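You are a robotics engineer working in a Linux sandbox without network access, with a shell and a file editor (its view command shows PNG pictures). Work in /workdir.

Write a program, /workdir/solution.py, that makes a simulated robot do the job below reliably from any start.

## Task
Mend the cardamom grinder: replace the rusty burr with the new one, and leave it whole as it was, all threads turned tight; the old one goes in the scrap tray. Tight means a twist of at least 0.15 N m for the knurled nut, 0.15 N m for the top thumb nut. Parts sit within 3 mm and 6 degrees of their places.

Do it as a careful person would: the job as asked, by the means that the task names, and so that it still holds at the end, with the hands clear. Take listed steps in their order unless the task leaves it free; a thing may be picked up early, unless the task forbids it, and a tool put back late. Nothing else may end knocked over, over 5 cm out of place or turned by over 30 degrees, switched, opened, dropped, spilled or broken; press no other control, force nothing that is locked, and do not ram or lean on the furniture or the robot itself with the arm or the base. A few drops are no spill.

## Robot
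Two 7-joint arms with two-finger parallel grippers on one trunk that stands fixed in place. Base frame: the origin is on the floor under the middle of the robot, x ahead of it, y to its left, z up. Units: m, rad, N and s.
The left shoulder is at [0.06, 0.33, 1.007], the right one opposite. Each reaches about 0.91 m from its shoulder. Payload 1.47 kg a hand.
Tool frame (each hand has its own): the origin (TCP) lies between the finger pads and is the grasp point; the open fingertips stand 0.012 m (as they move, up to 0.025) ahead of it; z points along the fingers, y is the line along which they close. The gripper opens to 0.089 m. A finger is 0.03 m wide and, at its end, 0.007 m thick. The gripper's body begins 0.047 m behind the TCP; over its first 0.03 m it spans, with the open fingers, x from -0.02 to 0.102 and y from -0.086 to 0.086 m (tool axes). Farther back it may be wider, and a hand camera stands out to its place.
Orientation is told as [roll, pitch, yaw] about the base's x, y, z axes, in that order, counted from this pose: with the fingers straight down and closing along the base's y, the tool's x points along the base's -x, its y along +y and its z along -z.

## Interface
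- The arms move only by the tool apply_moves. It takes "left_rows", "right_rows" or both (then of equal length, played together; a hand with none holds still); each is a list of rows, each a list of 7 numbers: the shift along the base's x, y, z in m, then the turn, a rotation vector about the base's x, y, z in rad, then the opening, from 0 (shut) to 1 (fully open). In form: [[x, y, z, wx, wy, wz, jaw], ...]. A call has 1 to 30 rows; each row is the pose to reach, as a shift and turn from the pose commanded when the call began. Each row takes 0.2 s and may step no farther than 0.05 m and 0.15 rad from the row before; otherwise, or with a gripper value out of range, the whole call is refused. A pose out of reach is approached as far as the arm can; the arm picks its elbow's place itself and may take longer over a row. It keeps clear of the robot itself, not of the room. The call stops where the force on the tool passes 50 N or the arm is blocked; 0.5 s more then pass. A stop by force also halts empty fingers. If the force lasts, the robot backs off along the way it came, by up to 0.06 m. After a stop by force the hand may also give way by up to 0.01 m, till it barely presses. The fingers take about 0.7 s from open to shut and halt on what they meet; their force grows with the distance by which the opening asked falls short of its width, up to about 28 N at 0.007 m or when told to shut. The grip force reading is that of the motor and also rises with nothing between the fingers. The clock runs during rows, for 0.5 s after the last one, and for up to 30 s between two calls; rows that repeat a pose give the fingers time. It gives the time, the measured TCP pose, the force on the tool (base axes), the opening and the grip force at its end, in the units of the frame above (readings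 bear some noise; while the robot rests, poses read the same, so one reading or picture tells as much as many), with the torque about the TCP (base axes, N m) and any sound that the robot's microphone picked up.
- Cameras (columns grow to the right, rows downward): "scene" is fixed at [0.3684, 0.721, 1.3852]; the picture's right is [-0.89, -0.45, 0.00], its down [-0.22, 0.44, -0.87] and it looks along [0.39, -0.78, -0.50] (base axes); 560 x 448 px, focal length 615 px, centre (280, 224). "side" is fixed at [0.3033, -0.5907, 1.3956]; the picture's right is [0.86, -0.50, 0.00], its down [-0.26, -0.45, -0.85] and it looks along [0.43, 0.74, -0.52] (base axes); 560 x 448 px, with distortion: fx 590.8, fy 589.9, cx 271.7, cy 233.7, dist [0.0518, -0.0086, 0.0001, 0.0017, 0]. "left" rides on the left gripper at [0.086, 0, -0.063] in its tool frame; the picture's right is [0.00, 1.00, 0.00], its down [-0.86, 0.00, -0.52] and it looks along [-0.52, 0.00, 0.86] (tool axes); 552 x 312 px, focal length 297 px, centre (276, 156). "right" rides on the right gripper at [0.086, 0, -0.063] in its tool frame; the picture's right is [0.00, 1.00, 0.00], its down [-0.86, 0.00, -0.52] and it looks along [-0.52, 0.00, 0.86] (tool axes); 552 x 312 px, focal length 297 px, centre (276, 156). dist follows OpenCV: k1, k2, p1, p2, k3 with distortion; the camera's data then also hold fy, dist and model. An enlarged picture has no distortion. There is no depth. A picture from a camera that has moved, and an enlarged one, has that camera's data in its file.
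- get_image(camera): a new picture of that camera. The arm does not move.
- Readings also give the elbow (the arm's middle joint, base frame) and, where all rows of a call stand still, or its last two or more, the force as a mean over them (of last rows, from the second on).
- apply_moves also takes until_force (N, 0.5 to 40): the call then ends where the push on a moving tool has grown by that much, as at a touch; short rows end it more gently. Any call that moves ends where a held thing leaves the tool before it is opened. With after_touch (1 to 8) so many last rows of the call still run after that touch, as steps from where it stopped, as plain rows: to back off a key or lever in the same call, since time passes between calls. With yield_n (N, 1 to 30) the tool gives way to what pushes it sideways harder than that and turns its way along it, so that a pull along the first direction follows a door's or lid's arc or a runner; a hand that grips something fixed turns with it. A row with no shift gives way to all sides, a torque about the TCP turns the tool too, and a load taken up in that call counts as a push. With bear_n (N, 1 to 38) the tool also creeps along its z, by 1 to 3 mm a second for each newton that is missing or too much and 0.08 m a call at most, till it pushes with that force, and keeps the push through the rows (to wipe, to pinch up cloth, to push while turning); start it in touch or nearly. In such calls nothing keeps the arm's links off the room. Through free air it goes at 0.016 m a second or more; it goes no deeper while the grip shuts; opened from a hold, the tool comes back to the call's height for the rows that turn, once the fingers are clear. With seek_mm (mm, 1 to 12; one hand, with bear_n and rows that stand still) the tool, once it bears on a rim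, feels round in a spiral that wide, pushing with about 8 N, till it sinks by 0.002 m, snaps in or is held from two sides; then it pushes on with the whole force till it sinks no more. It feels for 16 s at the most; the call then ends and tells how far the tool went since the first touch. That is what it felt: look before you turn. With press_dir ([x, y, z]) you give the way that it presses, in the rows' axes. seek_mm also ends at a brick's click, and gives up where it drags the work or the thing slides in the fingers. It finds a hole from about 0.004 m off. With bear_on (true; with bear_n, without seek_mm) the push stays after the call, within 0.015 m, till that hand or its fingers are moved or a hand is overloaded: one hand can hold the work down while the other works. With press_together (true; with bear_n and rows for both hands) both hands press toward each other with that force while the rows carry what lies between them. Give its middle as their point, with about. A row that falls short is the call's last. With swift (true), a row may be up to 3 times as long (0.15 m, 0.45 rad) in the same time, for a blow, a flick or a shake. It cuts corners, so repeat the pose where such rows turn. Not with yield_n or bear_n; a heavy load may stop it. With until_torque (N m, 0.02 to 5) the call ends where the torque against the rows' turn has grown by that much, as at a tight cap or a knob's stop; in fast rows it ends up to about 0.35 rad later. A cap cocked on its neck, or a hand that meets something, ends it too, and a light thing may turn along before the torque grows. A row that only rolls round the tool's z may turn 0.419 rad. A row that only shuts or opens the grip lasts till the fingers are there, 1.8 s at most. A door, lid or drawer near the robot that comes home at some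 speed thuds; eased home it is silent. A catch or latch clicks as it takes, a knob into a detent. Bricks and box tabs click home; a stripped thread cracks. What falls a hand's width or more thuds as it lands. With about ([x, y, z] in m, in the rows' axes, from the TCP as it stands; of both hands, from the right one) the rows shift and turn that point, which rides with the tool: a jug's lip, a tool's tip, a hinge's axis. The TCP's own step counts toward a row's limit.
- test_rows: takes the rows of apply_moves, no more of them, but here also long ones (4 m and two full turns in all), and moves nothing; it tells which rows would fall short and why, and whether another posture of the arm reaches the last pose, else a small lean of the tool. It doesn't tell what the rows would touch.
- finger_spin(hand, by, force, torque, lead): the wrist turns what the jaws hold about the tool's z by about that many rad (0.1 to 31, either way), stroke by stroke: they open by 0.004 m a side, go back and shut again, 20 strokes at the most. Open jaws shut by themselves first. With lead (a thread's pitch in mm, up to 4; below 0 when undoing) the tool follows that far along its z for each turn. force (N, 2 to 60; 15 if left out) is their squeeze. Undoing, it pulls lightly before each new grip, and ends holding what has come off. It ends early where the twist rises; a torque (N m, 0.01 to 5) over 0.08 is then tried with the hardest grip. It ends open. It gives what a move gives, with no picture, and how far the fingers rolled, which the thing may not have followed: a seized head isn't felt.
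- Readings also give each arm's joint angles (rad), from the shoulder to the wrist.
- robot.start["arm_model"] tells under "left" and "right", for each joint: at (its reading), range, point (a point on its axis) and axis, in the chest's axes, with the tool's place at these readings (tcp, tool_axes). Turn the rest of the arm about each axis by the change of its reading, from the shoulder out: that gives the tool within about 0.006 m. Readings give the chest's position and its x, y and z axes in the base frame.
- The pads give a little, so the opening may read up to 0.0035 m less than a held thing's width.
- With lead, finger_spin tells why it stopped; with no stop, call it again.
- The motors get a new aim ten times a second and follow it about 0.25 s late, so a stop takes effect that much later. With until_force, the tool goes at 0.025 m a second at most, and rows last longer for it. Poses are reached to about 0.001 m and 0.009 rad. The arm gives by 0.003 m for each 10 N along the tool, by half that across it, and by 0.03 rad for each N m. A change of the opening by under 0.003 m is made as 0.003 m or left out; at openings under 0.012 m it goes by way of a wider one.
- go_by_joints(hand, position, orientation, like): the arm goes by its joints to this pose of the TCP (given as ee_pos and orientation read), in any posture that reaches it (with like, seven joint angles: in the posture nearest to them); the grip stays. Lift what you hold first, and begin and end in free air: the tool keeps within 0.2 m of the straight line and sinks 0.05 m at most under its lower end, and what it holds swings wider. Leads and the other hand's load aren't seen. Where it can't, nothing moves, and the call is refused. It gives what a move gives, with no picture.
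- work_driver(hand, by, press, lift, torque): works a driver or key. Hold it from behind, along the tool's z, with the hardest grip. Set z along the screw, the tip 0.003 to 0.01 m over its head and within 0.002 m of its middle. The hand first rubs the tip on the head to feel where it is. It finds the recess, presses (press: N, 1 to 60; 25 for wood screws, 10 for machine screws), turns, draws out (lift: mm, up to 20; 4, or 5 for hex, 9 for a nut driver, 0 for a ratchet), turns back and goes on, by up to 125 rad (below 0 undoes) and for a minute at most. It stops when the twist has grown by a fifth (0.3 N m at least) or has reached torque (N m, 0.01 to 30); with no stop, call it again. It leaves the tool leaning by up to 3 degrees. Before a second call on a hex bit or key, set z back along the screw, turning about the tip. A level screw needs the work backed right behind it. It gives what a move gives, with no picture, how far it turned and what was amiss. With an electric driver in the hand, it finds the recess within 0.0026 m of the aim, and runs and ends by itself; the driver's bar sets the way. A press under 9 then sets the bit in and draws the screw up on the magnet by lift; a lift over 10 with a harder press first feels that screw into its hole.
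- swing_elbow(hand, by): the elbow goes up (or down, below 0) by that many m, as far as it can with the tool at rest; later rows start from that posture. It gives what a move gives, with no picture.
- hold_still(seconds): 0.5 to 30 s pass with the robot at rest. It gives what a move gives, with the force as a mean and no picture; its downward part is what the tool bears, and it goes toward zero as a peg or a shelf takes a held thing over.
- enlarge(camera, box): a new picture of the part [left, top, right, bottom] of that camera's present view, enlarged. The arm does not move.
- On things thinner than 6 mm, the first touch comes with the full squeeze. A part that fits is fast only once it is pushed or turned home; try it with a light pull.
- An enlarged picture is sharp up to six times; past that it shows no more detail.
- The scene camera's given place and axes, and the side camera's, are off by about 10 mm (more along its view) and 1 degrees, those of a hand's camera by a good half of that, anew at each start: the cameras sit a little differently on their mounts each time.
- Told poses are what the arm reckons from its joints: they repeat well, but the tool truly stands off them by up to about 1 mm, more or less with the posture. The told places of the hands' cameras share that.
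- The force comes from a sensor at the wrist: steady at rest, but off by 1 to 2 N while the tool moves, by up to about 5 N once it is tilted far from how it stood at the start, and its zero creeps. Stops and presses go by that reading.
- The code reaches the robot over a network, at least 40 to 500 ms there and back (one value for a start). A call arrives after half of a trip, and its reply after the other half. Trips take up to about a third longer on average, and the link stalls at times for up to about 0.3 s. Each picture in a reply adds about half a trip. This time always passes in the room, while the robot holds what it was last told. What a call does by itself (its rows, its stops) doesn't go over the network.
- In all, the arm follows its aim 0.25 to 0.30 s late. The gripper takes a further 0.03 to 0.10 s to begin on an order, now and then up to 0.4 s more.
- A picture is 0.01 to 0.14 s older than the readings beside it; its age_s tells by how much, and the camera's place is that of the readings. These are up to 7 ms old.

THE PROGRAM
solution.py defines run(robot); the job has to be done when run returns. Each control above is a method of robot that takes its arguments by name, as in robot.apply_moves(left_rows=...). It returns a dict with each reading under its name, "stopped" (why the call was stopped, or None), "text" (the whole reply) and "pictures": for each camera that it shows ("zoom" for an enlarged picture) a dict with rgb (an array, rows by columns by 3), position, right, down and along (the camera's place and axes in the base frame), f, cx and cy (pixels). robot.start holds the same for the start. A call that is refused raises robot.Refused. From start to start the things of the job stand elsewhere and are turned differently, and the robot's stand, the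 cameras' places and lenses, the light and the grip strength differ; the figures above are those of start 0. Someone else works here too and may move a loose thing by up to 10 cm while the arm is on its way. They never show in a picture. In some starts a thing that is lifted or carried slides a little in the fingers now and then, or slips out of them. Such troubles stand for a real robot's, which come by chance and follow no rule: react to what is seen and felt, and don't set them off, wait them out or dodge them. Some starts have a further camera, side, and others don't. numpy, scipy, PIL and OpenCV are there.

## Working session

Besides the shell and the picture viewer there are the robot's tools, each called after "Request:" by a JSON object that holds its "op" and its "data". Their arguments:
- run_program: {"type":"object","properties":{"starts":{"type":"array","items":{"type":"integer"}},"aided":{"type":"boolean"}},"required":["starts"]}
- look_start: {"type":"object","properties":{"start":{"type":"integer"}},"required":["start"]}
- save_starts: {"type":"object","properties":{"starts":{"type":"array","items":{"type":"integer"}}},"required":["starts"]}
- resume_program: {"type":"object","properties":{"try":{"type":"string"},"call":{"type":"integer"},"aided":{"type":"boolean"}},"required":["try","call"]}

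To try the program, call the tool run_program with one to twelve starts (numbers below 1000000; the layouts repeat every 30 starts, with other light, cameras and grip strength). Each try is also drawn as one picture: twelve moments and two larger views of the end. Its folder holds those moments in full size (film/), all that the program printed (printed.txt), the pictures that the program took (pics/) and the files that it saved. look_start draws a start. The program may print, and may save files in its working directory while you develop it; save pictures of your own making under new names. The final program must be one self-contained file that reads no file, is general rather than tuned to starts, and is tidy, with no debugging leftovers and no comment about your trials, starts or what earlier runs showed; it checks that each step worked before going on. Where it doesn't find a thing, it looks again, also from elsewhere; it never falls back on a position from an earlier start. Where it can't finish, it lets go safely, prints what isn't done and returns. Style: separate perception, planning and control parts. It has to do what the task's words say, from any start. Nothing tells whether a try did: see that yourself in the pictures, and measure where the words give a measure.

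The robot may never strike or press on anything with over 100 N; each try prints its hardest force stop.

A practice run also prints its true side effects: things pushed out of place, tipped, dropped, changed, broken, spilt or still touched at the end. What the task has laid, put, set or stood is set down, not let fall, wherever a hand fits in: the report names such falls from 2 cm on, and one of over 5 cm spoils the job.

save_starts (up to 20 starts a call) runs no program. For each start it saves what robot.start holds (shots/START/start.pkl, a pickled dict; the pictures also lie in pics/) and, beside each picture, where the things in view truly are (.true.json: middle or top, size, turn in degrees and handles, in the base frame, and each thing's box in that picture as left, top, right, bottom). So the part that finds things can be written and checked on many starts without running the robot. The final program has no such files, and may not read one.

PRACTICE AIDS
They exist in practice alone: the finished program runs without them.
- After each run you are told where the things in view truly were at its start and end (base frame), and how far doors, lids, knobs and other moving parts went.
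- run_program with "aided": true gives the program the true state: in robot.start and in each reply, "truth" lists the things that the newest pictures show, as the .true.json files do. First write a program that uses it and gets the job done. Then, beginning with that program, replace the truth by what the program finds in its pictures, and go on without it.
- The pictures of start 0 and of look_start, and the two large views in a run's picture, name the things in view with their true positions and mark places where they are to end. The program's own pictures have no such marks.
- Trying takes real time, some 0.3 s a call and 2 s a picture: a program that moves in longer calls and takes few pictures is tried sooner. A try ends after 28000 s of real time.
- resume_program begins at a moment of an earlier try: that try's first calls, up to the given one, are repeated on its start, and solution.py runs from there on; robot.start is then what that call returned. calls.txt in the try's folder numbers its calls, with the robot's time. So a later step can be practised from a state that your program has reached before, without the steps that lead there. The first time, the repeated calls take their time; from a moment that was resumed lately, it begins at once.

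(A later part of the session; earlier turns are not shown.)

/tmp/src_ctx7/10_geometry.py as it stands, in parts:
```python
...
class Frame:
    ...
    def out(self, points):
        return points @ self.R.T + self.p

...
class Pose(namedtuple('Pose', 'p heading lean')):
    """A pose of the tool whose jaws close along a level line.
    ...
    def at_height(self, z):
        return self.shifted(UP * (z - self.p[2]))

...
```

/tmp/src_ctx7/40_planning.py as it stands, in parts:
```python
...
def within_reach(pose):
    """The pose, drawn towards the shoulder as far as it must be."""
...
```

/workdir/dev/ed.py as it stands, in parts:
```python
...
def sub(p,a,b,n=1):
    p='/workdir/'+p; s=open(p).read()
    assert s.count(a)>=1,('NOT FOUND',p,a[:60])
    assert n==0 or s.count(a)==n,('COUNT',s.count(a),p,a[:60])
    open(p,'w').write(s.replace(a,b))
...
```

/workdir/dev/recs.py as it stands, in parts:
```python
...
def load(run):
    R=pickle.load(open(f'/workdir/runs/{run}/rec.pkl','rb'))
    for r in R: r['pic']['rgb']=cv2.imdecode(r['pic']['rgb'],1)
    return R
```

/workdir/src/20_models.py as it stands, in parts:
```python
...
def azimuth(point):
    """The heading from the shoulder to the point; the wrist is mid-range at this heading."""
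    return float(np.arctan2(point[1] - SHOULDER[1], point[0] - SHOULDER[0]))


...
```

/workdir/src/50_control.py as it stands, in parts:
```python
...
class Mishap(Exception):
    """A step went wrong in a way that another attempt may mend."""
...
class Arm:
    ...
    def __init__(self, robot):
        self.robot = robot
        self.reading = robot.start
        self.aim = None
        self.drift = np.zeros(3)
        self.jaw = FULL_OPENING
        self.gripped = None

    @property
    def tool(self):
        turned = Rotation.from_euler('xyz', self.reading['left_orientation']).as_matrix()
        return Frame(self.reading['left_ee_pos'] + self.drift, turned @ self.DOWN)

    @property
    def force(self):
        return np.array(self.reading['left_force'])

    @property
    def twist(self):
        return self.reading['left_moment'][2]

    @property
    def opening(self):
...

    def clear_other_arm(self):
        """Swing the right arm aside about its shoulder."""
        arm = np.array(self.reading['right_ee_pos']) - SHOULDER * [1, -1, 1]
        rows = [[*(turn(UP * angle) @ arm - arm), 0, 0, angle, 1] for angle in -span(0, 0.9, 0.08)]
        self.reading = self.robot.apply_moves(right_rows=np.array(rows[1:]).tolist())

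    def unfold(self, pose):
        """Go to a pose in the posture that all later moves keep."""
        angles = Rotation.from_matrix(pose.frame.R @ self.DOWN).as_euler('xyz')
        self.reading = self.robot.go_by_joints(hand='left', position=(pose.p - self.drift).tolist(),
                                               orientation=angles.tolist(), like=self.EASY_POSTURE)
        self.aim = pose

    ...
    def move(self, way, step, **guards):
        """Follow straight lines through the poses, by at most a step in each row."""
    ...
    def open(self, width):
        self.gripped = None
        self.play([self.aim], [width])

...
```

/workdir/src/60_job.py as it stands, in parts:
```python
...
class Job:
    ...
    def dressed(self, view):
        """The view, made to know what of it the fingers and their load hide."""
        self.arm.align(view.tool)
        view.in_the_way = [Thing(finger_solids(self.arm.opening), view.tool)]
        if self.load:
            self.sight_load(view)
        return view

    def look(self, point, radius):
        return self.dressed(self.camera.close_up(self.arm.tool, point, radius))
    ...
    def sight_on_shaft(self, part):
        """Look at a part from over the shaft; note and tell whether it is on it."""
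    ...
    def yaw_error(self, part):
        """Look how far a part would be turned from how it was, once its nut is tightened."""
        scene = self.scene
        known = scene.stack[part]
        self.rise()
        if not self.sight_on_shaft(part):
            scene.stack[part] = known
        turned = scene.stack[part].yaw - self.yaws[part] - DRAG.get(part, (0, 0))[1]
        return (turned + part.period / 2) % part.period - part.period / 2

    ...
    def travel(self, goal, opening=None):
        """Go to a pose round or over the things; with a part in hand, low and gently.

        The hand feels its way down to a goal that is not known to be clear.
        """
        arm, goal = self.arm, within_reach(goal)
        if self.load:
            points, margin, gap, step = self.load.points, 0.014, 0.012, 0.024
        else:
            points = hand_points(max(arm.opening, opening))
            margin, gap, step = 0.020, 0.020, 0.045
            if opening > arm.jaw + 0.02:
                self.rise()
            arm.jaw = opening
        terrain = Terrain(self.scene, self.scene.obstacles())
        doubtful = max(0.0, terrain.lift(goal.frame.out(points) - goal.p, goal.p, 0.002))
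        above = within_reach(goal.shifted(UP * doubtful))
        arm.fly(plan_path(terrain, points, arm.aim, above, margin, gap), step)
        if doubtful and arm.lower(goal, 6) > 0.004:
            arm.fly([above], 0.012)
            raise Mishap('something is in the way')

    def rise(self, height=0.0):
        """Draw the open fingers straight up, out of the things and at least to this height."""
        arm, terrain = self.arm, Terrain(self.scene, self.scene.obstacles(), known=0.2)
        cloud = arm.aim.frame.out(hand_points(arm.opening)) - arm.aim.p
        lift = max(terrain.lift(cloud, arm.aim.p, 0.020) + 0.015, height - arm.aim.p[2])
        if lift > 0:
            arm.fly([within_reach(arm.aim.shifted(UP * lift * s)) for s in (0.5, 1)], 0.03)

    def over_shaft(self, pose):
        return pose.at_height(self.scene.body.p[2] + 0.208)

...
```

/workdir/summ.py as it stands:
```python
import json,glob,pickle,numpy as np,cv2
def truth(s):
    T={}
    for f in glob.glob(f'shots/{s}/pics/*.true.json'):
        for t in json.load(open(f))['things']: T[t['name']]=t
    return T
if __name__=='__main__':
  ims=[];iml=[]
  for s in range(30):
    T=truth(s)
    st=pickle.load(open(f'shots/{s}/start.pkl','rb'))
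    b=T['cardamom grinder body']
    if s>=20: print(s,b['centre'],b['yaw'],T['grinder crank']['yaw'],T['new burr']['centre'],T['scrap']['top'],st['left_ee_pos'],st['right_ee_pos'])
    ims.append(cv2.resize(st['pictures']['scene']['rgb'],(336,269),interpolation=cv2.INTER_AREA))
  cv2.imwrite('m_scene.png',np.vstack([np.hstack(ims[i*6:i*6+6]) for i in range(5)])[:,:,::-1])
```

```bash
cd /workdir && cat dev/harness.py dev/ed.py lg.sh tr.sh dev/x_inj.py dev/mkresume.py; ls runs | tail -30
```

```text
# ------------------------------------------------------------------ dev harness
import pickle, sys, time, traceback, inspect
_run = run
_N = {'cardamom grinder body': None, 'top thumb nut': THUMB_NUT, 'grinder crank': CRANK, 'knurled nut': KNURLED_NUT,
      'grinder hopper': HOPPER, 'grinding ring': RING, 'rusty burr': RUSTY_BURR, 'new burr': NEW_BURR}
_NAME = {v: k for k, v in _N.items()}
_C = {p: np.array([0.0305 * (p is CRANK), 0, {CRANK: .030, HOPPER: .058, KNURLED_NUT: .01}.get(p, p.height) / 2]) for p in _NAME if p}
class Spy:
    def __init__(s, robot):
        s.r, s.start, s.Refused = robot, robot.start, robot.Refused
        s.T = {t['name']: t for t in robot.start.get('truth', [])}; s.rec = []; s.job = None; s.last = {}; s.n = 0; s.t = 0; s.cpu = time.process_time()
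    def where(s):
        return '>'.join(f.function for f in inspect.stack(0)[::-1] if f.function in WHERE)[-48:]
    def cmp(s, part, f):
        t = s.T.get(_NAME[part])
        if not t or not AIDED: return np.round(f.p, 4), round(np.degrees(f.yaw), 1), round(np.degrees(f.tilt), 1)
        c = f.out(_C[part]) if part else f.p
        e = (c - t['centre']) * 1000
        if not part: e[2] = (c[2] - .737) * 1000
        return f"e={np.round(e, 1)} yaw={np.degrees(f.yaw):.1f}/{t['yaw']} tilt={np.degrees(f.tilt):.1f}/{t['tilt']}"
    def diffs(s):
        j = s.job; sc = j.scene
        now = {None: sc.body} if sc.body else {}
        now.update(sc.loose)
        if sc.body: now.update(sc.stack)
        for p, f in now.items():
            if s.last.get(p) is not f:
                s.last[p] = f; print('      ~', p.name if p else 'body', 'stack' if p in sc.stack else '', s.cmp(p, sc.place_of(p) if p else f), np.round(f.p * 1000, 1) if p in sc.stack else '')
        if j.load and s.last.get('load') is not j.load:
            s.last['load'] = j.load; print('      ~ load', j.load.part.name, np.round(j.load.in_hand.p * 1000, 1), s.cmp(j.load.part, j.arm.tool * j.load.in_hand))
    def __getattr__(s, name):
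        fn = getattr(s.r, name)
        def call(**k):
            s.diffs(); cpu = time.process_time() - s.cpu; s.n += 1
            r = fn(**k); j = s.job; s.t = r.get('time', s.t)
            old = dict(s.T)
            for t in r.get('truth', []): s.T[t['name']] = t
            if r.get('pictures'):
                pic = dict(list(r['pictures'].values())[0]); pic['rgb'] = cv2.imencode('.jpg', pic['rgb'], [cv2.IMWRITE_JPEG_QUALITY, 98, cv2.IMWRITE_JPEG_SAMPLING_FACTOR, cv2.IMWRITE_JPEG_SAMPLING_FACTOR_444])[1]
                fr = lambda f: f and (f.p, f.R)
                s.rec.append(dict(tag=s.where(), n=s.n, pic=pic, w=j.arm.opening, T=dict(s.T), mount=fr(j.camera.mount), load=j.load and (j.load.part.name, fr(j.load.in_hand)),
                    body=fr(j.scene.body), mat=fr(j.scene.mat), halves=j.scene.mat_halves, tray=fr(j.scene.tray), stack={p.name: fr(f) for p, f in j.scene.stack.items()}, loose={p.name: fr(f) for p, f in j.scene.loose.items()}))
                print(f'{s.n} pic{len(s.rec) - 1} {s.where()}' + (f' cpu={cpu:.1f}' if cpu > .5 else ''))
            elif 'left_ee_pos' in r:
                ex = [l[:60] for l in r['text'].split('\n') if l and not l.startswith(('left', 'right_', 'time', 'chest'))]
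                ch = [f"{n[-5:]}{t['centre'] if 'centre' in t else t['top']}y{t['yaw']:.0f}t{t.get('tilt')}" for n, t in s.T.items() if n in old and t != old[n] and (n in _N or n == 'scrap tray')]
                print(f"{s.n} t={s.t} {s.where()} r{len(k.get('left_rows', []))} p={r['left_ee_pos']} q7={r['left_joint angles'][6]} F={r['left_force']} Mz={r['left_moment'][2]} w={r['left_grip_width']}", *ch, *ex, f'cpu={cpu:.1f}' if cpu > .5 else '')
            s.cpu = time.process_time(); return r
        return call
WHERE = {n for c in (Job, Arm) for n in vars(c)} - {'play', 'move', 'persist', 'work', 'look', 'take', '__init__', 'fly'}
def _logged(name):
    f = globals()[name]
    def g(*a, **k):
        r = f(*a, **k)
        if isinstance(r, Fit): print(f'      {name} sup={r.support:.2f} n={r.count}')
        elif name == 'calibrate': print('      mount', np.round(r[0].p * 1000, 1), np.round(np.degrees(Rotation.from_matrix(r[0].R).as_rotvec()), 2), 'miss', round(r[2], 2))
        elif name == 'plan_pick': print('      pick', r and (np.round(r.pose.p, 3), round(r.pose.heading, 2), r.pose.lean, float(r.handle.width), r.serves))
        else: print('     ', name, r if not isinstance(r, dict) else {p.name: (np.round(v.foot[:2], 3).tolist(), round(v.heading, 2)) for p, v in r.items()})
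        return r
    globals()[name] = g
for _n in ('track', 'find_loose', 'find_grinder', 'calibrate', 'plan_parking', 'plan_scrapping', 'ground_flaws', 'plan_pick'): _logged(_n)
SNAPS = {}; RESUME = None
_PN = {p.name: p for p in _NAME if p}
def _fr(f): return f and (f.p.tolist(), f.R.tolist())
def _snap(j):
    sc, a = j.scene, j.arm
    return dict(n=a.robot.n, body=_fr(sc.body), mat=_fr(sc.mat), tray=_fr(sc.tray), halves=sc.mat_halves.tolist(), stack={p.name: _fr(f) for p, f in sc.stack.items()},
        loose={p.name: _fr(f) for p, f in sc.loose.items()}, mount=_fr(j.camera.mount), gains=j.camera.gains.tolist(), aim=(a.aim.p.tolist(), float(a.aim.heading), float(a.aim.lean)), drift=a.drift.tolist(), jaw=float(a.jaw),
        yaws={p.name: y for p, y in j.yaws.items()}, scrapped=j.scrapped, fitted=[p.name for p in j.fitted], T=a.robot.T, f=j.camera.whole.f)
def _restore(j):
    S = RESUME; sc, a = j.scene, j.arm; F = lambda x: x and Frame(*x)
    sc.body, sc.mat, sc.tray, sc.mat_halves = F(S['body']), F(S['mat']), F(S['tray']), np.array(S['halves'])
    sc.stack = {_PN[n]: F(f) for n, f in S['stack'].items()}; sc.loose = {_PN[n]: F(f) for n, f in S['loose'].items()}
    j.camera.mount, j.camera.gains = F(S['mount']), np.array(S['gains']); a.aim = Pose(np.array(S['aim'][0]), *S['aim'][1:]); a.drift = np.array(S['drift']); a.jaw = S['jaw']
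    j.yaws = {_PN[n]: y for n, y in S['yaws'].items()}; j.scrapped = S['scrapped']; j.fitted = {_PN[n] for n in S['fitted']}; a.robot.T.update(S['T']); a.robot.n += S['n']
    j.first_views = list(j.overviews())
_persist = Job.persist
def _persist2(j, step, part):
    key = f'{step.__name__} {part.name}'
    SNAPS[key] = _snap(j); print('##', key, 'call', j.arm.robot.n); return _persist(j, step, part)
Job.persist = _persist2
def run(robot):
    global AIDED
    AIDED = 'truth' in robot.start
    out = sys.stdout; sys.stdout = open('log.txt', 'w', buffering=1); np.set_printoptions(suppress=True, precision=4)
    spy = Spy(robot)
    if RESUME:
        spy.start = dict(robot.hold_still(seconds=.5), pictures=robot.get_image(camera='left')['pictures']); spy.n = 2; Job.get_bearings = _restore
    init = Job.__init__
    def init2(self, r): spy.job = self; init(self, r)
    Job.__init__ = init2
    try: _run(spy); spy.diffs()
    except Exception: traceback.print_exc(file=sys.stdout); traceback.print_exc(file=out, limit=-2)
    pickle.dump(spy.rec, open('rec.pkl', 'wb')); pickle.dump(SNAPS, open('snaps.pkl', 'wb')); sys.stdout.close(); sys.stdout = out
    print(*[l[:110] for l in open('log.txt') if l.startswith(('Trouble', 'Stopped', 'Not done', 'The '))][-8:], 't =', spy.t, sep='')
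import re
def sub(p,a,b,n=1):
    p='/workdir/'+p; s=open(p).read()
    assert s.count(a)>=1,('NOT FOUND',p,a[:60])
    assert n==0 or s.count(a)==n,('COUNT',s.count(a),p,a[:60])
    open(p,'w').write(s.replace(a,b))
def redef(p,name,new,indent=''):
    "replace the def/class `name` (at this indent) by new text"
    p='/workdir/'+p; L=open(p).read().split('\n')
    i=[k for k,l in enumerate(L) if re.match(indent+r'(def|class) '+name+r'\b',l)]; assert len(i)==1,(name,i); i=i[0]
    j=i+1
    while j<len(L) and (not L[j].strip() or len(L[j])-len(L[j].lstrip())>len(indent)): j+=1
    while not L[j-1].strip(): j-=1
    if not new.strip():
        while j<len(L) and not L[j].strip(): j+=1
    L[i:j]=new.strip('\n').split('\n') if new.strip() else []; open(p,'w').write('\n'.join(L))
def meth(p,name,new): redef(p,name,new,'    ')
G,M,E,F,P,C,J=['src/%s.py'%n for n in ('10_geometry','20_models','30_edges','32_finding','40_planning','50_control','60_job')]
#!/bin/sh
# lg.sh run [from-pattern] : compact log without the strokes
sed -n "/${2:-##}/,\$p" /workdir/runs/$1/log.txt | grep -v 'unscrew\|run_down>regrip' | sed 's/stopped in row \([0-9]*\) (left hand)/STOP\1/; s/the force on the tool changed/force/; s/ q7=[^ ]*//; s/[a-z_]*>\([a-z_]*>[a-z_]* \)/\1/; s/[a-z_]*>\([a-z_]*>[a-z_]* \)/\1/; s/[a-z_]*>\([a-z_]*>[a-z_]* \)/\1/; s/, / /g; s/\([^0-9]\)0\./\1./g; s/   */ /g' | cut -c1-${3:-170}
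#!/bin/sh
# tr.sh RUN [before] [after] [width]: log round each trouble
./lg.sh $1 '.' ${4:-190} | grep -v 'pic[0-9]' | grep -B${2:-4} -A${3:-10} '^Trouble\|^Stopped\|out of sight'

_inj = {}
def _key(j): return _inj.setdefault('key', tuple(float(x) for x in np.round(j.arm.robot.T[_NAME[None]]['centre'][:2], 2)))
_OFF = {(0.73, 0.14): {'hopper': .25, 'crank': .2}, (0.71, 0.1): {'hopper': -.2, 'crank': -.25}}
_put_on = Job.put_on
def _put_on2(j, yaw):
    p = j.load.part; off = _OFF.get(_key(j), {}).get(p.name, 0.0); print('INJ', p.name, off)
    _inj['shift'] = p not in _inj; _inj[p] = 1
    return _put_on(j, yaw + off)
Job.put_on = _put_on2
_sg = Job.sight_grinder
def _sg2(j, view):
    _sg(j, view)
    if _inj.pop('shift', 0):
        d = {RING: 3.0, KNURLED_NUT: 2.0}.get(j.load.part, 1.8) * MM * level(len(_inj) * 2.1); print('INJ shift', d * 1e3); j.scene.body = j.scene.body.moved(d)
Job.sight_grinder = _sg2
_work = Job.work
def _drop(j, spot, ground):
    a, sc, part = j.arm, j.scene, j.load.part
    heading = easiest(spot.yaw - j.load.askew, spot.foot)
    pose = j.load.resting_pose(spot.foot, heading); j.travel(pose.shifted(UP * .075))
    foot = (a.aim.frame * j.load.in_hand).out(part.middle)
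    tipped = Pose(np.zeros(3), heading, 1.0 if pose.lean < .4 else -.3); tipped = tipped.shifted(foot - (tipped.frame * j.load.in_hand).out(part.middle) - UP * .025)
    j.travel(tipped); j.let_go(); j.rise(a.aim.p[2] + .05); j.look(spot.foot, .12)
    c = np.array(a.robot.T[_NAME[part]]['centre']); sc.loose[part] = Frame.upright((*(c - _C[part])[:2], sc.mat.p[2]))
def _work2(j):
    if _key(j) in _OFF: return _work(j)
    j.get_bearings(); sc = j.scene
    for v in j.overviews(): pass
    Job.set_down = _drop
    for part in (*reversed(ABOVE_BURR), RUSTY_BURR, NEW_BURR):
        try: j.take(part); j.park()
        except (Mishap, Stuck) as e: print('Trouble', part.name, e); j.load = None; j.rise()
    for v in j.overviews(): pass
    for part in _PN.values():
        c = np.array(j.arm.robot.T[_NAME[part]]['centre']); print('The', part.name, c, j.arm.robot.T[_NAME[part]]['tilt'])
        if c[2] < .7: continue
        for h, lean in ((0.0, 0.0), (0.9, .55)):
            try: j.travel(Pose(c + UP * .10, azimuth(c) + h, lean), .05); j.look(c, .06)
            except Mishap as e: print('x', e)
Job.work = _work2
import pickle,sys
S=pickle.load(open(f'/workdir/runs/{sys.argv[1]}/snaps.pkl','rb'))[sys.argv[2]]
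import numpy as np; np.set_printoptions(legacy='1.25')
open('/workdir/dev/x_resume.py','w').write(f'RESUME = {S!r}\n'); print('call',S['n'])
017_start1
018_start1
019_start1
020_start1
021_start7
022_start1
023_start0
023_start23
023_start5
024_start5
025_start0
025_start31
025_start33
025_start42
025_start5
026_start100
026_start101
026_start31
027_start102
027_start103
027_start104
027_start105
027_start106
027_start107
027_start108
027_start109
027_start110
027_start111
027_start112
027_start113
```

```bash
cd /workdir && grep -n 'Trouble' runs/027_start113/log.txt | head -3; awk '/## fit grinding ring/{f=1} f' runs/027_start113/log.txt | grep -v 'pic[0-9]' | cut -c1-200 | head -40; ls runs/027_start113; python3 - <<'E'
import pickle,numpy as np
np.set_printoptions(suppress=True,precision=4)
s=pickle.load(open('shots/0/start.pkl','rb'))
for j in s['arm_model']['left']['joints'] if 'joints' in s['arm_model']['left'] else [s['arm_model']['left']]: print(j)
E
```

```text
341:Trouble with the hopper: the arm does not reach that far.
345:Trouble with the hopper: the arm does not reach that far.
349:Trouble with the hopper: the arm does not reach that far.
## fit grinding ring call 173
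      pick (array([0.571, 0.248, 0.774]), np.float64(-0.32), 0.66, 0.0455, True)
      ~ body  e=[ 0.1 -0.7 -0.7] yaw=-76.5/-76.0 tilt=0.1/0 
      ~ new burr stack e=[-0.8 -1.   0.1] yaw=-20.4/-89.0 tilt=0.5/0 [ 0.2  0.2 68. ]
174 t=364.1 fit>pick_up>travel>rise r1 p=[0.6171, 0.1255, 0.9466] q7=-0.145 F=[0.3, 0.6, -1.5] Mz=-0.07 w=0.0312 
175 t=366.4 fit>pick_up>travel r5 p=[0.5729, 0.2492, 0.8349] q7=-1.302 F=[0.1, 1.0, -0.8] Mz=-0.1 w=0.058 
      track sup=0.85 n=118
      ~ grinding ring  e=[-0.  -1.3 -0.8] yaw=-18.3/-73.0 tilt=0.2/0 
177 t=368.1 fit>pick_up>reach_down r2 p=[0.5718, 0.2485, 0.7892] q7=-1.281 F=[0.2, 0.8, -0.7] Mz=-0.08 w=0.058 
178 t=369.9 fit>pick_up>reach_down>lower r5 p=[0.5718, 0.2493, 0.7756] q7=-1.269 F=[0.2, 0.4, -0.8] Mz=-0.05 w=0.058 
179 t=371.8 fit>pick_up>shut_on r1 p=[0.5719, 0.2492, 0.7757] q7=-1.271 F=[0.3, 0.6, -0.9] Mz=-0.07 w=0.0456 
      ~ load grinding ring [-20.4   0.   32.7] e=[ 0.  -1.1 -0.8] yaw=-18.3/-73.0 tilt=0.2/0
180 t=373.4 fit>pick_up r4 p=[0.5717, 0.2487, 0.8252] q7=-1.304 F=[0.5, 0.8, -2.5] Mz=-0.09 w=0.0456  ring[0.575, 0.248, 0.798]y-73t0 
181 t=376.1 fit>put_on>travel r9 p=[0.616, 0.1261, 0.9561] q7=-2.236 F=[0.5, 0.5, -2.7] Mz=-0.06 w=0.0456  ring[0.619, 0.125, 0.928]y-75t0 
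      track sup=0.87 n=111
      track sup=0.76 n=315
      ~ body  e=[ 0.6 -0.8 -0.6] yaw=-76.5/-76.0 tilt=0.1/0 
      ~ load grinding ring [-20.3   0.   32.4] e=[-0.2 -1.5 -0. ] yaw=-20.3/-75.0 tilt=0.0/0
183 t=377.6 fit>put_on r1 p=[0.6171, 0.1259, 0.946] q7=-2.208 F=[0.2, 0.8, -2.0] Mz=-0.08 w=0.0456  ring[0.62, 0.125, 0.918]y-75t0 
184 t=384.4 fit>put_on>slide_down>lower r30 p=[0.617, 0.1263, 0.8553] q7=-1.799 F=[-0.1, 1.1, -2.3] Mz=-0.09 w=0.0456  ring[0.62, 0.126, 0.827]y-75t0 
185 t=386.4 fit>put_on>slide_down>lower r5 p=[0.6166, 0.1256, 0.8437] q7=-1.709 F=[-0.2, 0.6, -0.9] Mz=-0.06 w=0.0456  ring[0.62, 0.125, 0.816]y-75t0 stopped in row 5 (left hand): the force on the too
186 t=387.7 fit>put_on>let_go>open r1 p=[0.6167, 0.1254, 0.8438] q7=-1.752 F=[0.1, 0.8, -1.1] Mz=-0.09 w=0.0583 
      ~ grinding ring stack e=[-0.6 -0.8 -0.6] yaw=-20.3/-75.0 tilt=0.1/0 [ 0.  0. 68.]
187 t=388.9 fit>rise r2 p=[0.6172, 0.1261, 0.8787] q7=-1.963 F=[0.1, 1.1, -0.5] Mz=-0.1 w=0.0583 
188 t=390.3 fit>sight_on_shaft>travel r2 p=[0.6155, 0.1258, 0.9456] q7=-2.208 F=[0.4, 0.9, -1.0] Mz=-0.1 w=0.0583 
      track sup=0.92 n=481
      track sup=0.96 n=122
## fit hopper call 189
      pick (array([0.684, 0.27 , 0.801]), np.float64(-0.0), 0.0, 0.02, True)
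      ~ body  e=[ 0.4 -0.9 -0.8] yaw=-76.5/-76.0 tilt=0.1/0 
      ~ grinding ring stack e=[-0.5 -0.6 -0.2] yaw=-20.8/-75.0 tilt=3.4/0 [-0.9  0.5 68.6]
190 t=393.2 fit>pick_up>travel r7 p=[0.6643, 0.2283, 0.8683] q7=-2.827 F=[-0.1, 0.9, -0.3] Mz=-0.03 w=0.0331 
191 t=394.2 fit>pick_up>travel r2 p=[0.6641, 0.2284, 0.8686] q7=-2.827 F=[-0.3, 0.9, -0.6] Mz=-0.04 w=0.0331 
Trouble with the hopper: the arm does not reach that far.
192 t=395.4 recover>open r1 p=[0.6641, 0.2284, 0.8687] q7=-2.827 F=[-0.4, 0.8, -0.5] Mz=-0.04 w=0.0464 
193 t=398.5 recover>survey>overviews>travel r10 p=[0.5644, 0.1199, 1.1627] q7=-2.525 F=[-0.1, 0.9, -0.4] Mz=-0.07 w=0.0888 
194 t=399.5 recover>survey>overviews>travel r2 p=[0.563, 0.1197, 1.1665] q7=-2.52 F=[0.0, 1.2, -0.7] Mz=-0.1 w=0.0888 
Trouble with the hopper: the arm does not reach that far.
195 t=400.5 recover>open r1 p=[0.5629, 0.1191, 1.1661] q7=-2.505 F=[-0.1, 1.1, -0.8] Mz=-0.09 w=0.0888 
196 t=402.9 recover>sight_on_shaft>travel r11 p=[0.5933, 0.1226, 0.9896] q7=-3.049 F=[0.0, 1.1, -0.6] Mz=-0.03 w=0.0324 
calls.txt
film
film.png
log.txt
pics
printed.txt
rec.pkl
snaps.pkl
solution.py
{'at': [1.00566, -0.66549, -0.35919, 2.00381, -0.22305, 1.76662, -2.4672], 'range': [[-3.05433, 3.05433], [-2.02458, 2.05949], [-3.05433, 3.05433], [-0.05236, 3.15905], [-3.05433, 3.05433], [-1.65806, 3.10669], [-3.05433, 3.05433]], 'point': [[0.06, 0.33, 0.0], [0.06, 0.33, 0.0], [-0.0369, 0.4828, 0.2305], [-0.0006, 0.46, 0.2608], [0.261, 0.2729, 0.4016], [0.261, 0.2729, 0.4016], [0.3204, 0.2254, 0.3047]], 'axis': [[0.0, 0.0, -1.0], [0.8446, 0.5355, 0.0], [0.3307, -0.5215, -0.7866], [0.6426, 0.7348, -0.2171], [-0.7661, 0.6125, -0.1947], [0.6244, 0.7811, -0.0001], [-0.0001, 0.0002, 1.0]], 'slides': [False, False, False, False, False, False, False], 'tcp':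 [0.3204, 0.2253, 0.1549], 'tool_axes': [[-1.0, -0.0001, -0.0001], [-0.0001, 1.0, -0.0002], [0.0001, -0.0002, -1.0]]}
```

```bash
cd /workdir && head -c 1500 runs/027_start113/calls.txt; ls dev; cat dev/layouts.py
```

```text
1 3.1 s apply_moves
2 7.5 s go_by_joints
3 7.7 s enlarge
4 8.1 s enlarge
5 8.4 s enlarge
6 8.8 s enlarge
7 12.8 s apply_moves
8 13.0 s enlarge
9 15.7 s apply_moves
10 15.9 s enlarge
11 18.2 s apply_moves
12 18.4 s enlarge
13 21.7 s apply_moves
14 22.0 s enlarge
15 28.5 s apply_moves
16 28.7 s enlarge
17 29.1 s enlarge
18 29.4 s enlarge
19 29.8 s enlarge
20 33.1 s apply_moves
21 33.4 s enlarge
22 33.7 s enlarge
23 34.1 s enlarge
24 34.5 s enlarge
25 37.5 s apply_moves
26 37.7 s enlarge
27 38.1 s enlarge
28 38.5 s enlarge
29 38.9 s enlarge
30 42.6 s apply_moves
31 42.8 s enlarge
32 43.2 s enlarge
33 43.6 s enlarge
34 43.9 s enlarge
35 47.9 s apply_moves
36 48.1 s enlarge
37 48.5 s enlarge
38 48.9 s enlarge
39 49.3 s enlarge
40 52.9 s apply_moves
41 53.1 s enlarge
42 55.2 s apply_moves
43 57.6 s apply_moves
44 61.0 s apply_moves
45 64.6 s apply_moves
46 69.4 s apply_moves
47 73.0 s apply_moves
48 78.0 s apply_moves
49 81.6 s apply_moves
50 86.4 s apply_moves
51 90.0 s apply_moves
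52 94.8 s apply_moves
53 98.4 s apply_moves
54 103.2 s apply_moves
55 107.7 s apply_moves
56 113.3 s apply_moves
57 116.9 s apply_moves
58 121.9 s apply_moves
59 125.5 s apply_moves
60 127.3 s apply_moves
61 128.4 s apply_moves
62 137.4 s apply_moves
63 137.7 s enlarge
64 139.3 s apply_moves
65 141.4 s apply_moves
66 142.6 s apply_moves
67 143.9 s apply_moves
68 144.1 s enlarge
69 147.9 s apply_moves
70 148.2 s enlarge
71 149.4 s apply_moves
72 151.2 s apply_moves
73 152.4 s apply_moves
74 153.8 s applyaided.py
ba.py
dims.py
e1.py
e2.py
e3.py
e4.py
e5.py
ed.py
eng.py
harness.py
kin.py
layouts.py
lib0.py
lib1.py
mkresume.py
mounts.pkl
recs.py
t_cal.py
t_chg.py
t_col.py
t_col2.py
t_hand.py
t_held.py
t_lie.py
t_mc.py
t_neg.py
t_one.py
t_plan.py
t_shaft.py
t_tum.py
v1.py
v2.py
x_hand.py
x_inj.py
x_resume.py
x_survey.py
x_thread.py
from dims import *
import os; os.chdir('/workdir')
from summ import truth
MATS={0:(.705,.061,-92),1:(.702,.053,-90),2:(.705,.08,-89),3:(.646,.131,-90),4:(.718,.116,-90),5:(.664,.017,-93),8:(.7,.06,-90),10:(.674,.018,-91),16:(.721,.111,-87),19:(.64,.211,-90),21:(.695,.063,-92),22:(.721,.072,-92),26:(.654,.114,-88),27:(.647,.109,-93)}
def layout(s):
    T=truth(s); sc=Scene(); sc.body=tframe(T,'cardamom grinder body')
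    if s in MATS: x,y,a=MATS[s]
    else:
        st=pickle.load(open(f'shots/{s}/start.pkl','rb'))['pictures']['scene']
        g=white_balance(st['rgb']); v=View(st,Frame(),1 if g is None else g); m,h=find_mat(v,.737)
        fit=track(v,sc.grinder,sc.body,.04,[.003]*3+[.01]*3); d=sc.body.p-fit.frame.p
        x,y,a=m.p[0]+d[0],m.p[1]+d[1],np.degrees(m.yaw)
        if __name__=='__main__': print(s,m.p,h,d,a)
    sc.mat=Frame.upright((x,y,.737),np.radians(a)); sc.mat_halves=np.array([.269,.149])
    t=T['scrap']; sc.tray=Frame.upright((*t['top'][:2],.737),np.radians(t['yaw']+90))
    sc.loose[NEW_BURR]=tframe(T,'new burr'); sc.stack[CRANK]=Frame.upright(UP*CRANK.seat,np.radians(-30))
    return sc
if __name__=='__main__':
    np.set_printoptions(precision=3)
    for s in range(30): layout(s)
```

```bash
cd /workdir && python3 - <<'E'
import re,glob
for f in sorted(glob.glob('runs/02[67]_*/log.txt')):
    step=None; out={}
    for l in open(f):
        if l.startswith('##'): step=l[3:].split(' call')[0]
        m=re.search(r' (\S*) r\d+ p=\[(.*?)\] q7=(\S+)',l)
        if m and step in('remove grinding ring','scrap rusty burr','fit new burr','fit grinding ring'):
            out.setdefault(step,[]).append(float(m[3]))
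    print(f[5:17],' | '.join(' '.join(f'{q:.1f}' for q in v[::2]) for v in out.values()))
E
cat dev/kin.py | head -40
```

```text
026_start100 0.2 0.2 0.2 0.3 0.3 | 0.1 0.2 0.1 0.2 0.2 | 0.7 0.7 0.7 0.1 0.2 0.1 | 0.1 0.3 0.3 0.1 0.2 0.2 0.1 0.1 0.1
026_start101 0.3 0.4 0.2 0.3 0.3 | 0.3 0.4 0.2 0.2 0.2 | 0.6 0.6 0.6 0.2 0.3 0.2 | 0.2 0.3 0.3 0.2 0.3 0.3 0.2 0.2 0.2
026_start31/ 0.2 0.3 0.2 0.9 0.9 | 0.2 0.3 0.2 0.2 0.2 | 1.1 1.1 1.1 0.1 0.1 0.1 | 0.1 0.8 0.8 0.1 0.1 0.1 0.1
027_start102 0.3 0.4 0.3 1.2 1.2 | 0.3 0.4 0.2 0.3 0.3 | 0.9 0.9 0.9 0.2 0.2 0.3 0.2 | 0.2 1.0 1.0 1.0 1.7 1.8 1.8 0.2 0.3 0.3
027_start103 0.1 0.2 0.1 0.2 0.3 | 0.2 0.3 0.2 0.3 0.3 | 0.7 0.7 0.7 0.7 0.1 0.2 0.2 | 0.2 0.2 0.3 0.2 0.3 0.3 0.2
027_start104 0.3 0.6 0.4 1.1 1.1 | 0.4 0.7 0.3 0.5 0.5 | 1.2 1.3 1.2 0.2 0.5 0.3 | 0.3 0.7 0.7 0.3 0.5 0.5 0.3
027_start105 0.2 0.4 0.2 0.5 0.5 | 0.2 0.4 0.2 0.0 0.0 | 0.7 0.7 0.7 0.1 0.1 0.1 0.1 | 0.1 0.3 0.3 0.1 0.2 0.2 0.1
027_start106 0.4 0.6 0.4 1.9 2.0 | 0.3 0.5 0.3 0.1 0.1 | 0.8 0.9 0.9 0.2 0.4 0.5 0.5 0.3 | 0.3 1.9 1.9 0.3 0.4 0.4 0.3
027_start107 
027_start108 0.2 0.3 0.2 -0.1 -0.1 | 0.1 0.2 0.2 0.0 0.0 0.0 | 0.3 0.3 0.3 0.1 0.1 0.1 0.1 0.0 | 0.0 -0.2 -0.2 0.1 0.1 0.1 0.1 0.1 0.1
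027_start109 0.5 1.0 0.5 1.9 2.0 | 0.5 0.9 0.9 1.4 1.5 1.4 | 0.0 0.0 -0.0 0.5 1.0 0.5 | 0.5 2.0 2.1 0.5 1.1 1.1 1.1 0.9
027_start110 0.2 0.3 0.2 0.4 0.4 | 0.2 0.3 0.2 0.1 0.1 | 0.7 0.7 0.7 0.1 0.2 0.1 | 0.1 0.4 0.4 0.1 0.2 0.2 0.1
027_start111 0.3 0.5 0.3 0.7 0.8 | 0.3 0.5 0.3 0.3 0.3 | 1.4 1.5 1.4 0.1 0.2 0.2 0.2 0.2 | 0.2 0.5 0.5 0.1 0.3 0.3 0.2
027_start112 0.2 0.4 0.4 0.1 0.0 0.1 | 0.2 0.3 0.2 0.1 0.1 | 0.6 0.7 0.6 0.2 0.3 0.2 | 0.2 -0.1 -0.1 0.1 0.2 0.2 0.2
027_start113 0.1 0.2 0.2 0.2 -0.3 -0.4 -0.4 | 0.1 0.3 0.1 0.1 0.1 | 1.4 1.4 1.4 -0.1 -0.2 -0.4 -0.2 | -0.1 -1.3 -1.3 -2.2 -1.8 -1.8 -2.2
import numpy as np,pickle,sys
sys.path.insert(0,'/workdir')
from summ import truth
st=pickle.load(open('/workdir/shots/0/start.pkl','rb'))
m=st['arm_model']['left']; P=np.array(m['point'])
print([np.linalg.norm(P[3]-P[0]),np.linalg.norm(P[4]-P[3])])
def ext(p,lean,sh=(0.06,0.33,1.007)):
    r=np.hypot(p[0]-sh[0],p[1]-sh[1])-0.076*np.cos(lean)-0.247*np.sin(lean)
    z=p[2]+0.247*np.cos(lean)-0.076*np.sin(lean)-sh[2]
    return np.hypot(r,z)
for s in range(30):
    T=truth(s);c=T['top thumb nut']['centre'];b=T['new burr']['centre'];t=T['scrap']['top']
    R=(0.06,-0.33,1.007)
    print(s,'nut %.3f hop %.3f'%(ext([*c[:2],0.94],0),ext([*c[:2],0.98],0)),'burr L0 %.3f L20 %.3f L30 %.3f R0 %.3f'%(ext([*b[:2],0.78],0),ext([*b[:2],0.78],.35),ext([*b[:2],0.78],.52),ext([*b[:2],0.78],0,R)),'tray L20 %.3f L30 %.3f R0 %.3f'%(ext([*t[:2],0.79],.35),ext([*t[:2],0.79],.52),ext([*t[:2],0.79],0,R)), 'burr rel',np.round(np.array(b[:2])-c[:2],3))
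```

```bash
cd /workdir
python3 - <<'E'
import sys; sys.path.insert(0,'dev')
from ed import *
sub(C,'''    def clear_other_arm(self):''','''    @property
    def wound_up(self):
        """Whether the forearm is rolling over into a posture that has less reach."""
        roll, bend = self.reading['left_joint angles'][4:6]
        return abs(roll) > (0.9 if bend < 0 else 2.4)

    def clear_other_arm(self):''')
sub(J,'''        arm, goal = self.arm, within_reach(goal)
        if self.load:
            points''','''        arm, goal = self.arm, within_reach(goal)
        if arm.wound_up and not self.load and abs(goal.lean - arm.aim.lean) > 0.05:
            self.unwind()
        if self.load:
            points''')
sub(J,'''    def over_shaft(self, pose):''','''    def unwind(self):
        """Give the arm its usual posture again. With the wrist straight the hand hardly swings."""
        arm = self.arm
        high = arm.aim.at_height(max(arm.aim.p[2], self.scene.mat.p[2] + 0.30))
        straight = Pose(high.p, azimuth(high.p), 0.9)
        if arm.move([high, straight], 0.024):
            raise Mishap('the hand met something on its way')
        arm.unfold(straight)

    def over_shaft(self, pose):''')
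sub(J,'''        if self.load:
            return
        arm.open(min(''','''        if self.load:
            if arm.wound_up:
                self.unwind()
            return
        arm.open(min(''')
sub(J,'''        self.rise()
        if part in scene.loose or not self.sight_on_shaft(part):''','''        if arm.wound_up:
            self.unwind()
        self.rise()
        if part in scene.loose or not self.sight_on_shaft(part):''')
sub('dev/harness.py','''q7={r['left_joint angles'][6]}''','''q7={','.join('%.1f' % q for q in r['left_joint angles'][4:])}''')
E
python3 dev/mkresume.py 027_start113 'fit hopper'; cat dev/t_plan.py
```

```text
call 189
from layouts import *
import time
def wl(sc,p): return plan_shaft_grasp(sc,p,sc.place_of(p))
ims=[]
for s in range(30):
    sc=layout(s); sc.loose[NEW_BURR]=Frame.upright(sc.loose[NEW_BURR].p,-.5); t=time.time()
    G={p:wl(sc,p) for p in [RUSTY_BURR,*ABOVE_BURR]}
    sp=[round(1000*spare_reach(*g.shifted(UP*(OVER_SHAFT-p.seat)))) for p,g in G.items()]
    leans={p:G[p].lean for p in ABOVE_BURR}
    spots=plan_parking(sc,leans); t=time.time()-t
    scr=plan_scrapping(sc,RUSTY_BURR,.66)
    if spots:
        for p,x in spots.items(): sc.forget(p); sc.loose[p]=Frame.upright(*x)
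    sc.forget(RUSTY_BURR)
    g=plan_pick(sc,NEW_BURR,.66); room=g and Terrain(sc,sc.things(without=[NEW_BURR])).room(hand_points(NEW_BURR.opening),g)
    print(s,'spare',sp,'hopper lean',leans[HOPPER],'park',spots and [round(apart(x.foot,sc.body.p),2) for x in spots.values()],'%.1fs'%t,'scrap',scr and round(apart(scr.foot,sc.tray.p),3),'pick',g and (g.lean,round(g.heading-azimuth(g.p),2)),room)
    T=Terrain(sc,sc.things()); h=T.heights[170:390,110:450][::-1,::-1]
    im=cv2.applyColorMap(np.clip((h-.72)*1400,0,255).astype(np.uint8),cv2.COLORMAP_TURBO); cv2.putText(im,str(s),(3,18),0,.6,(255,255,255),2); ims.append(im)
mont(ims,'/workdir/m.png',5,220)
```

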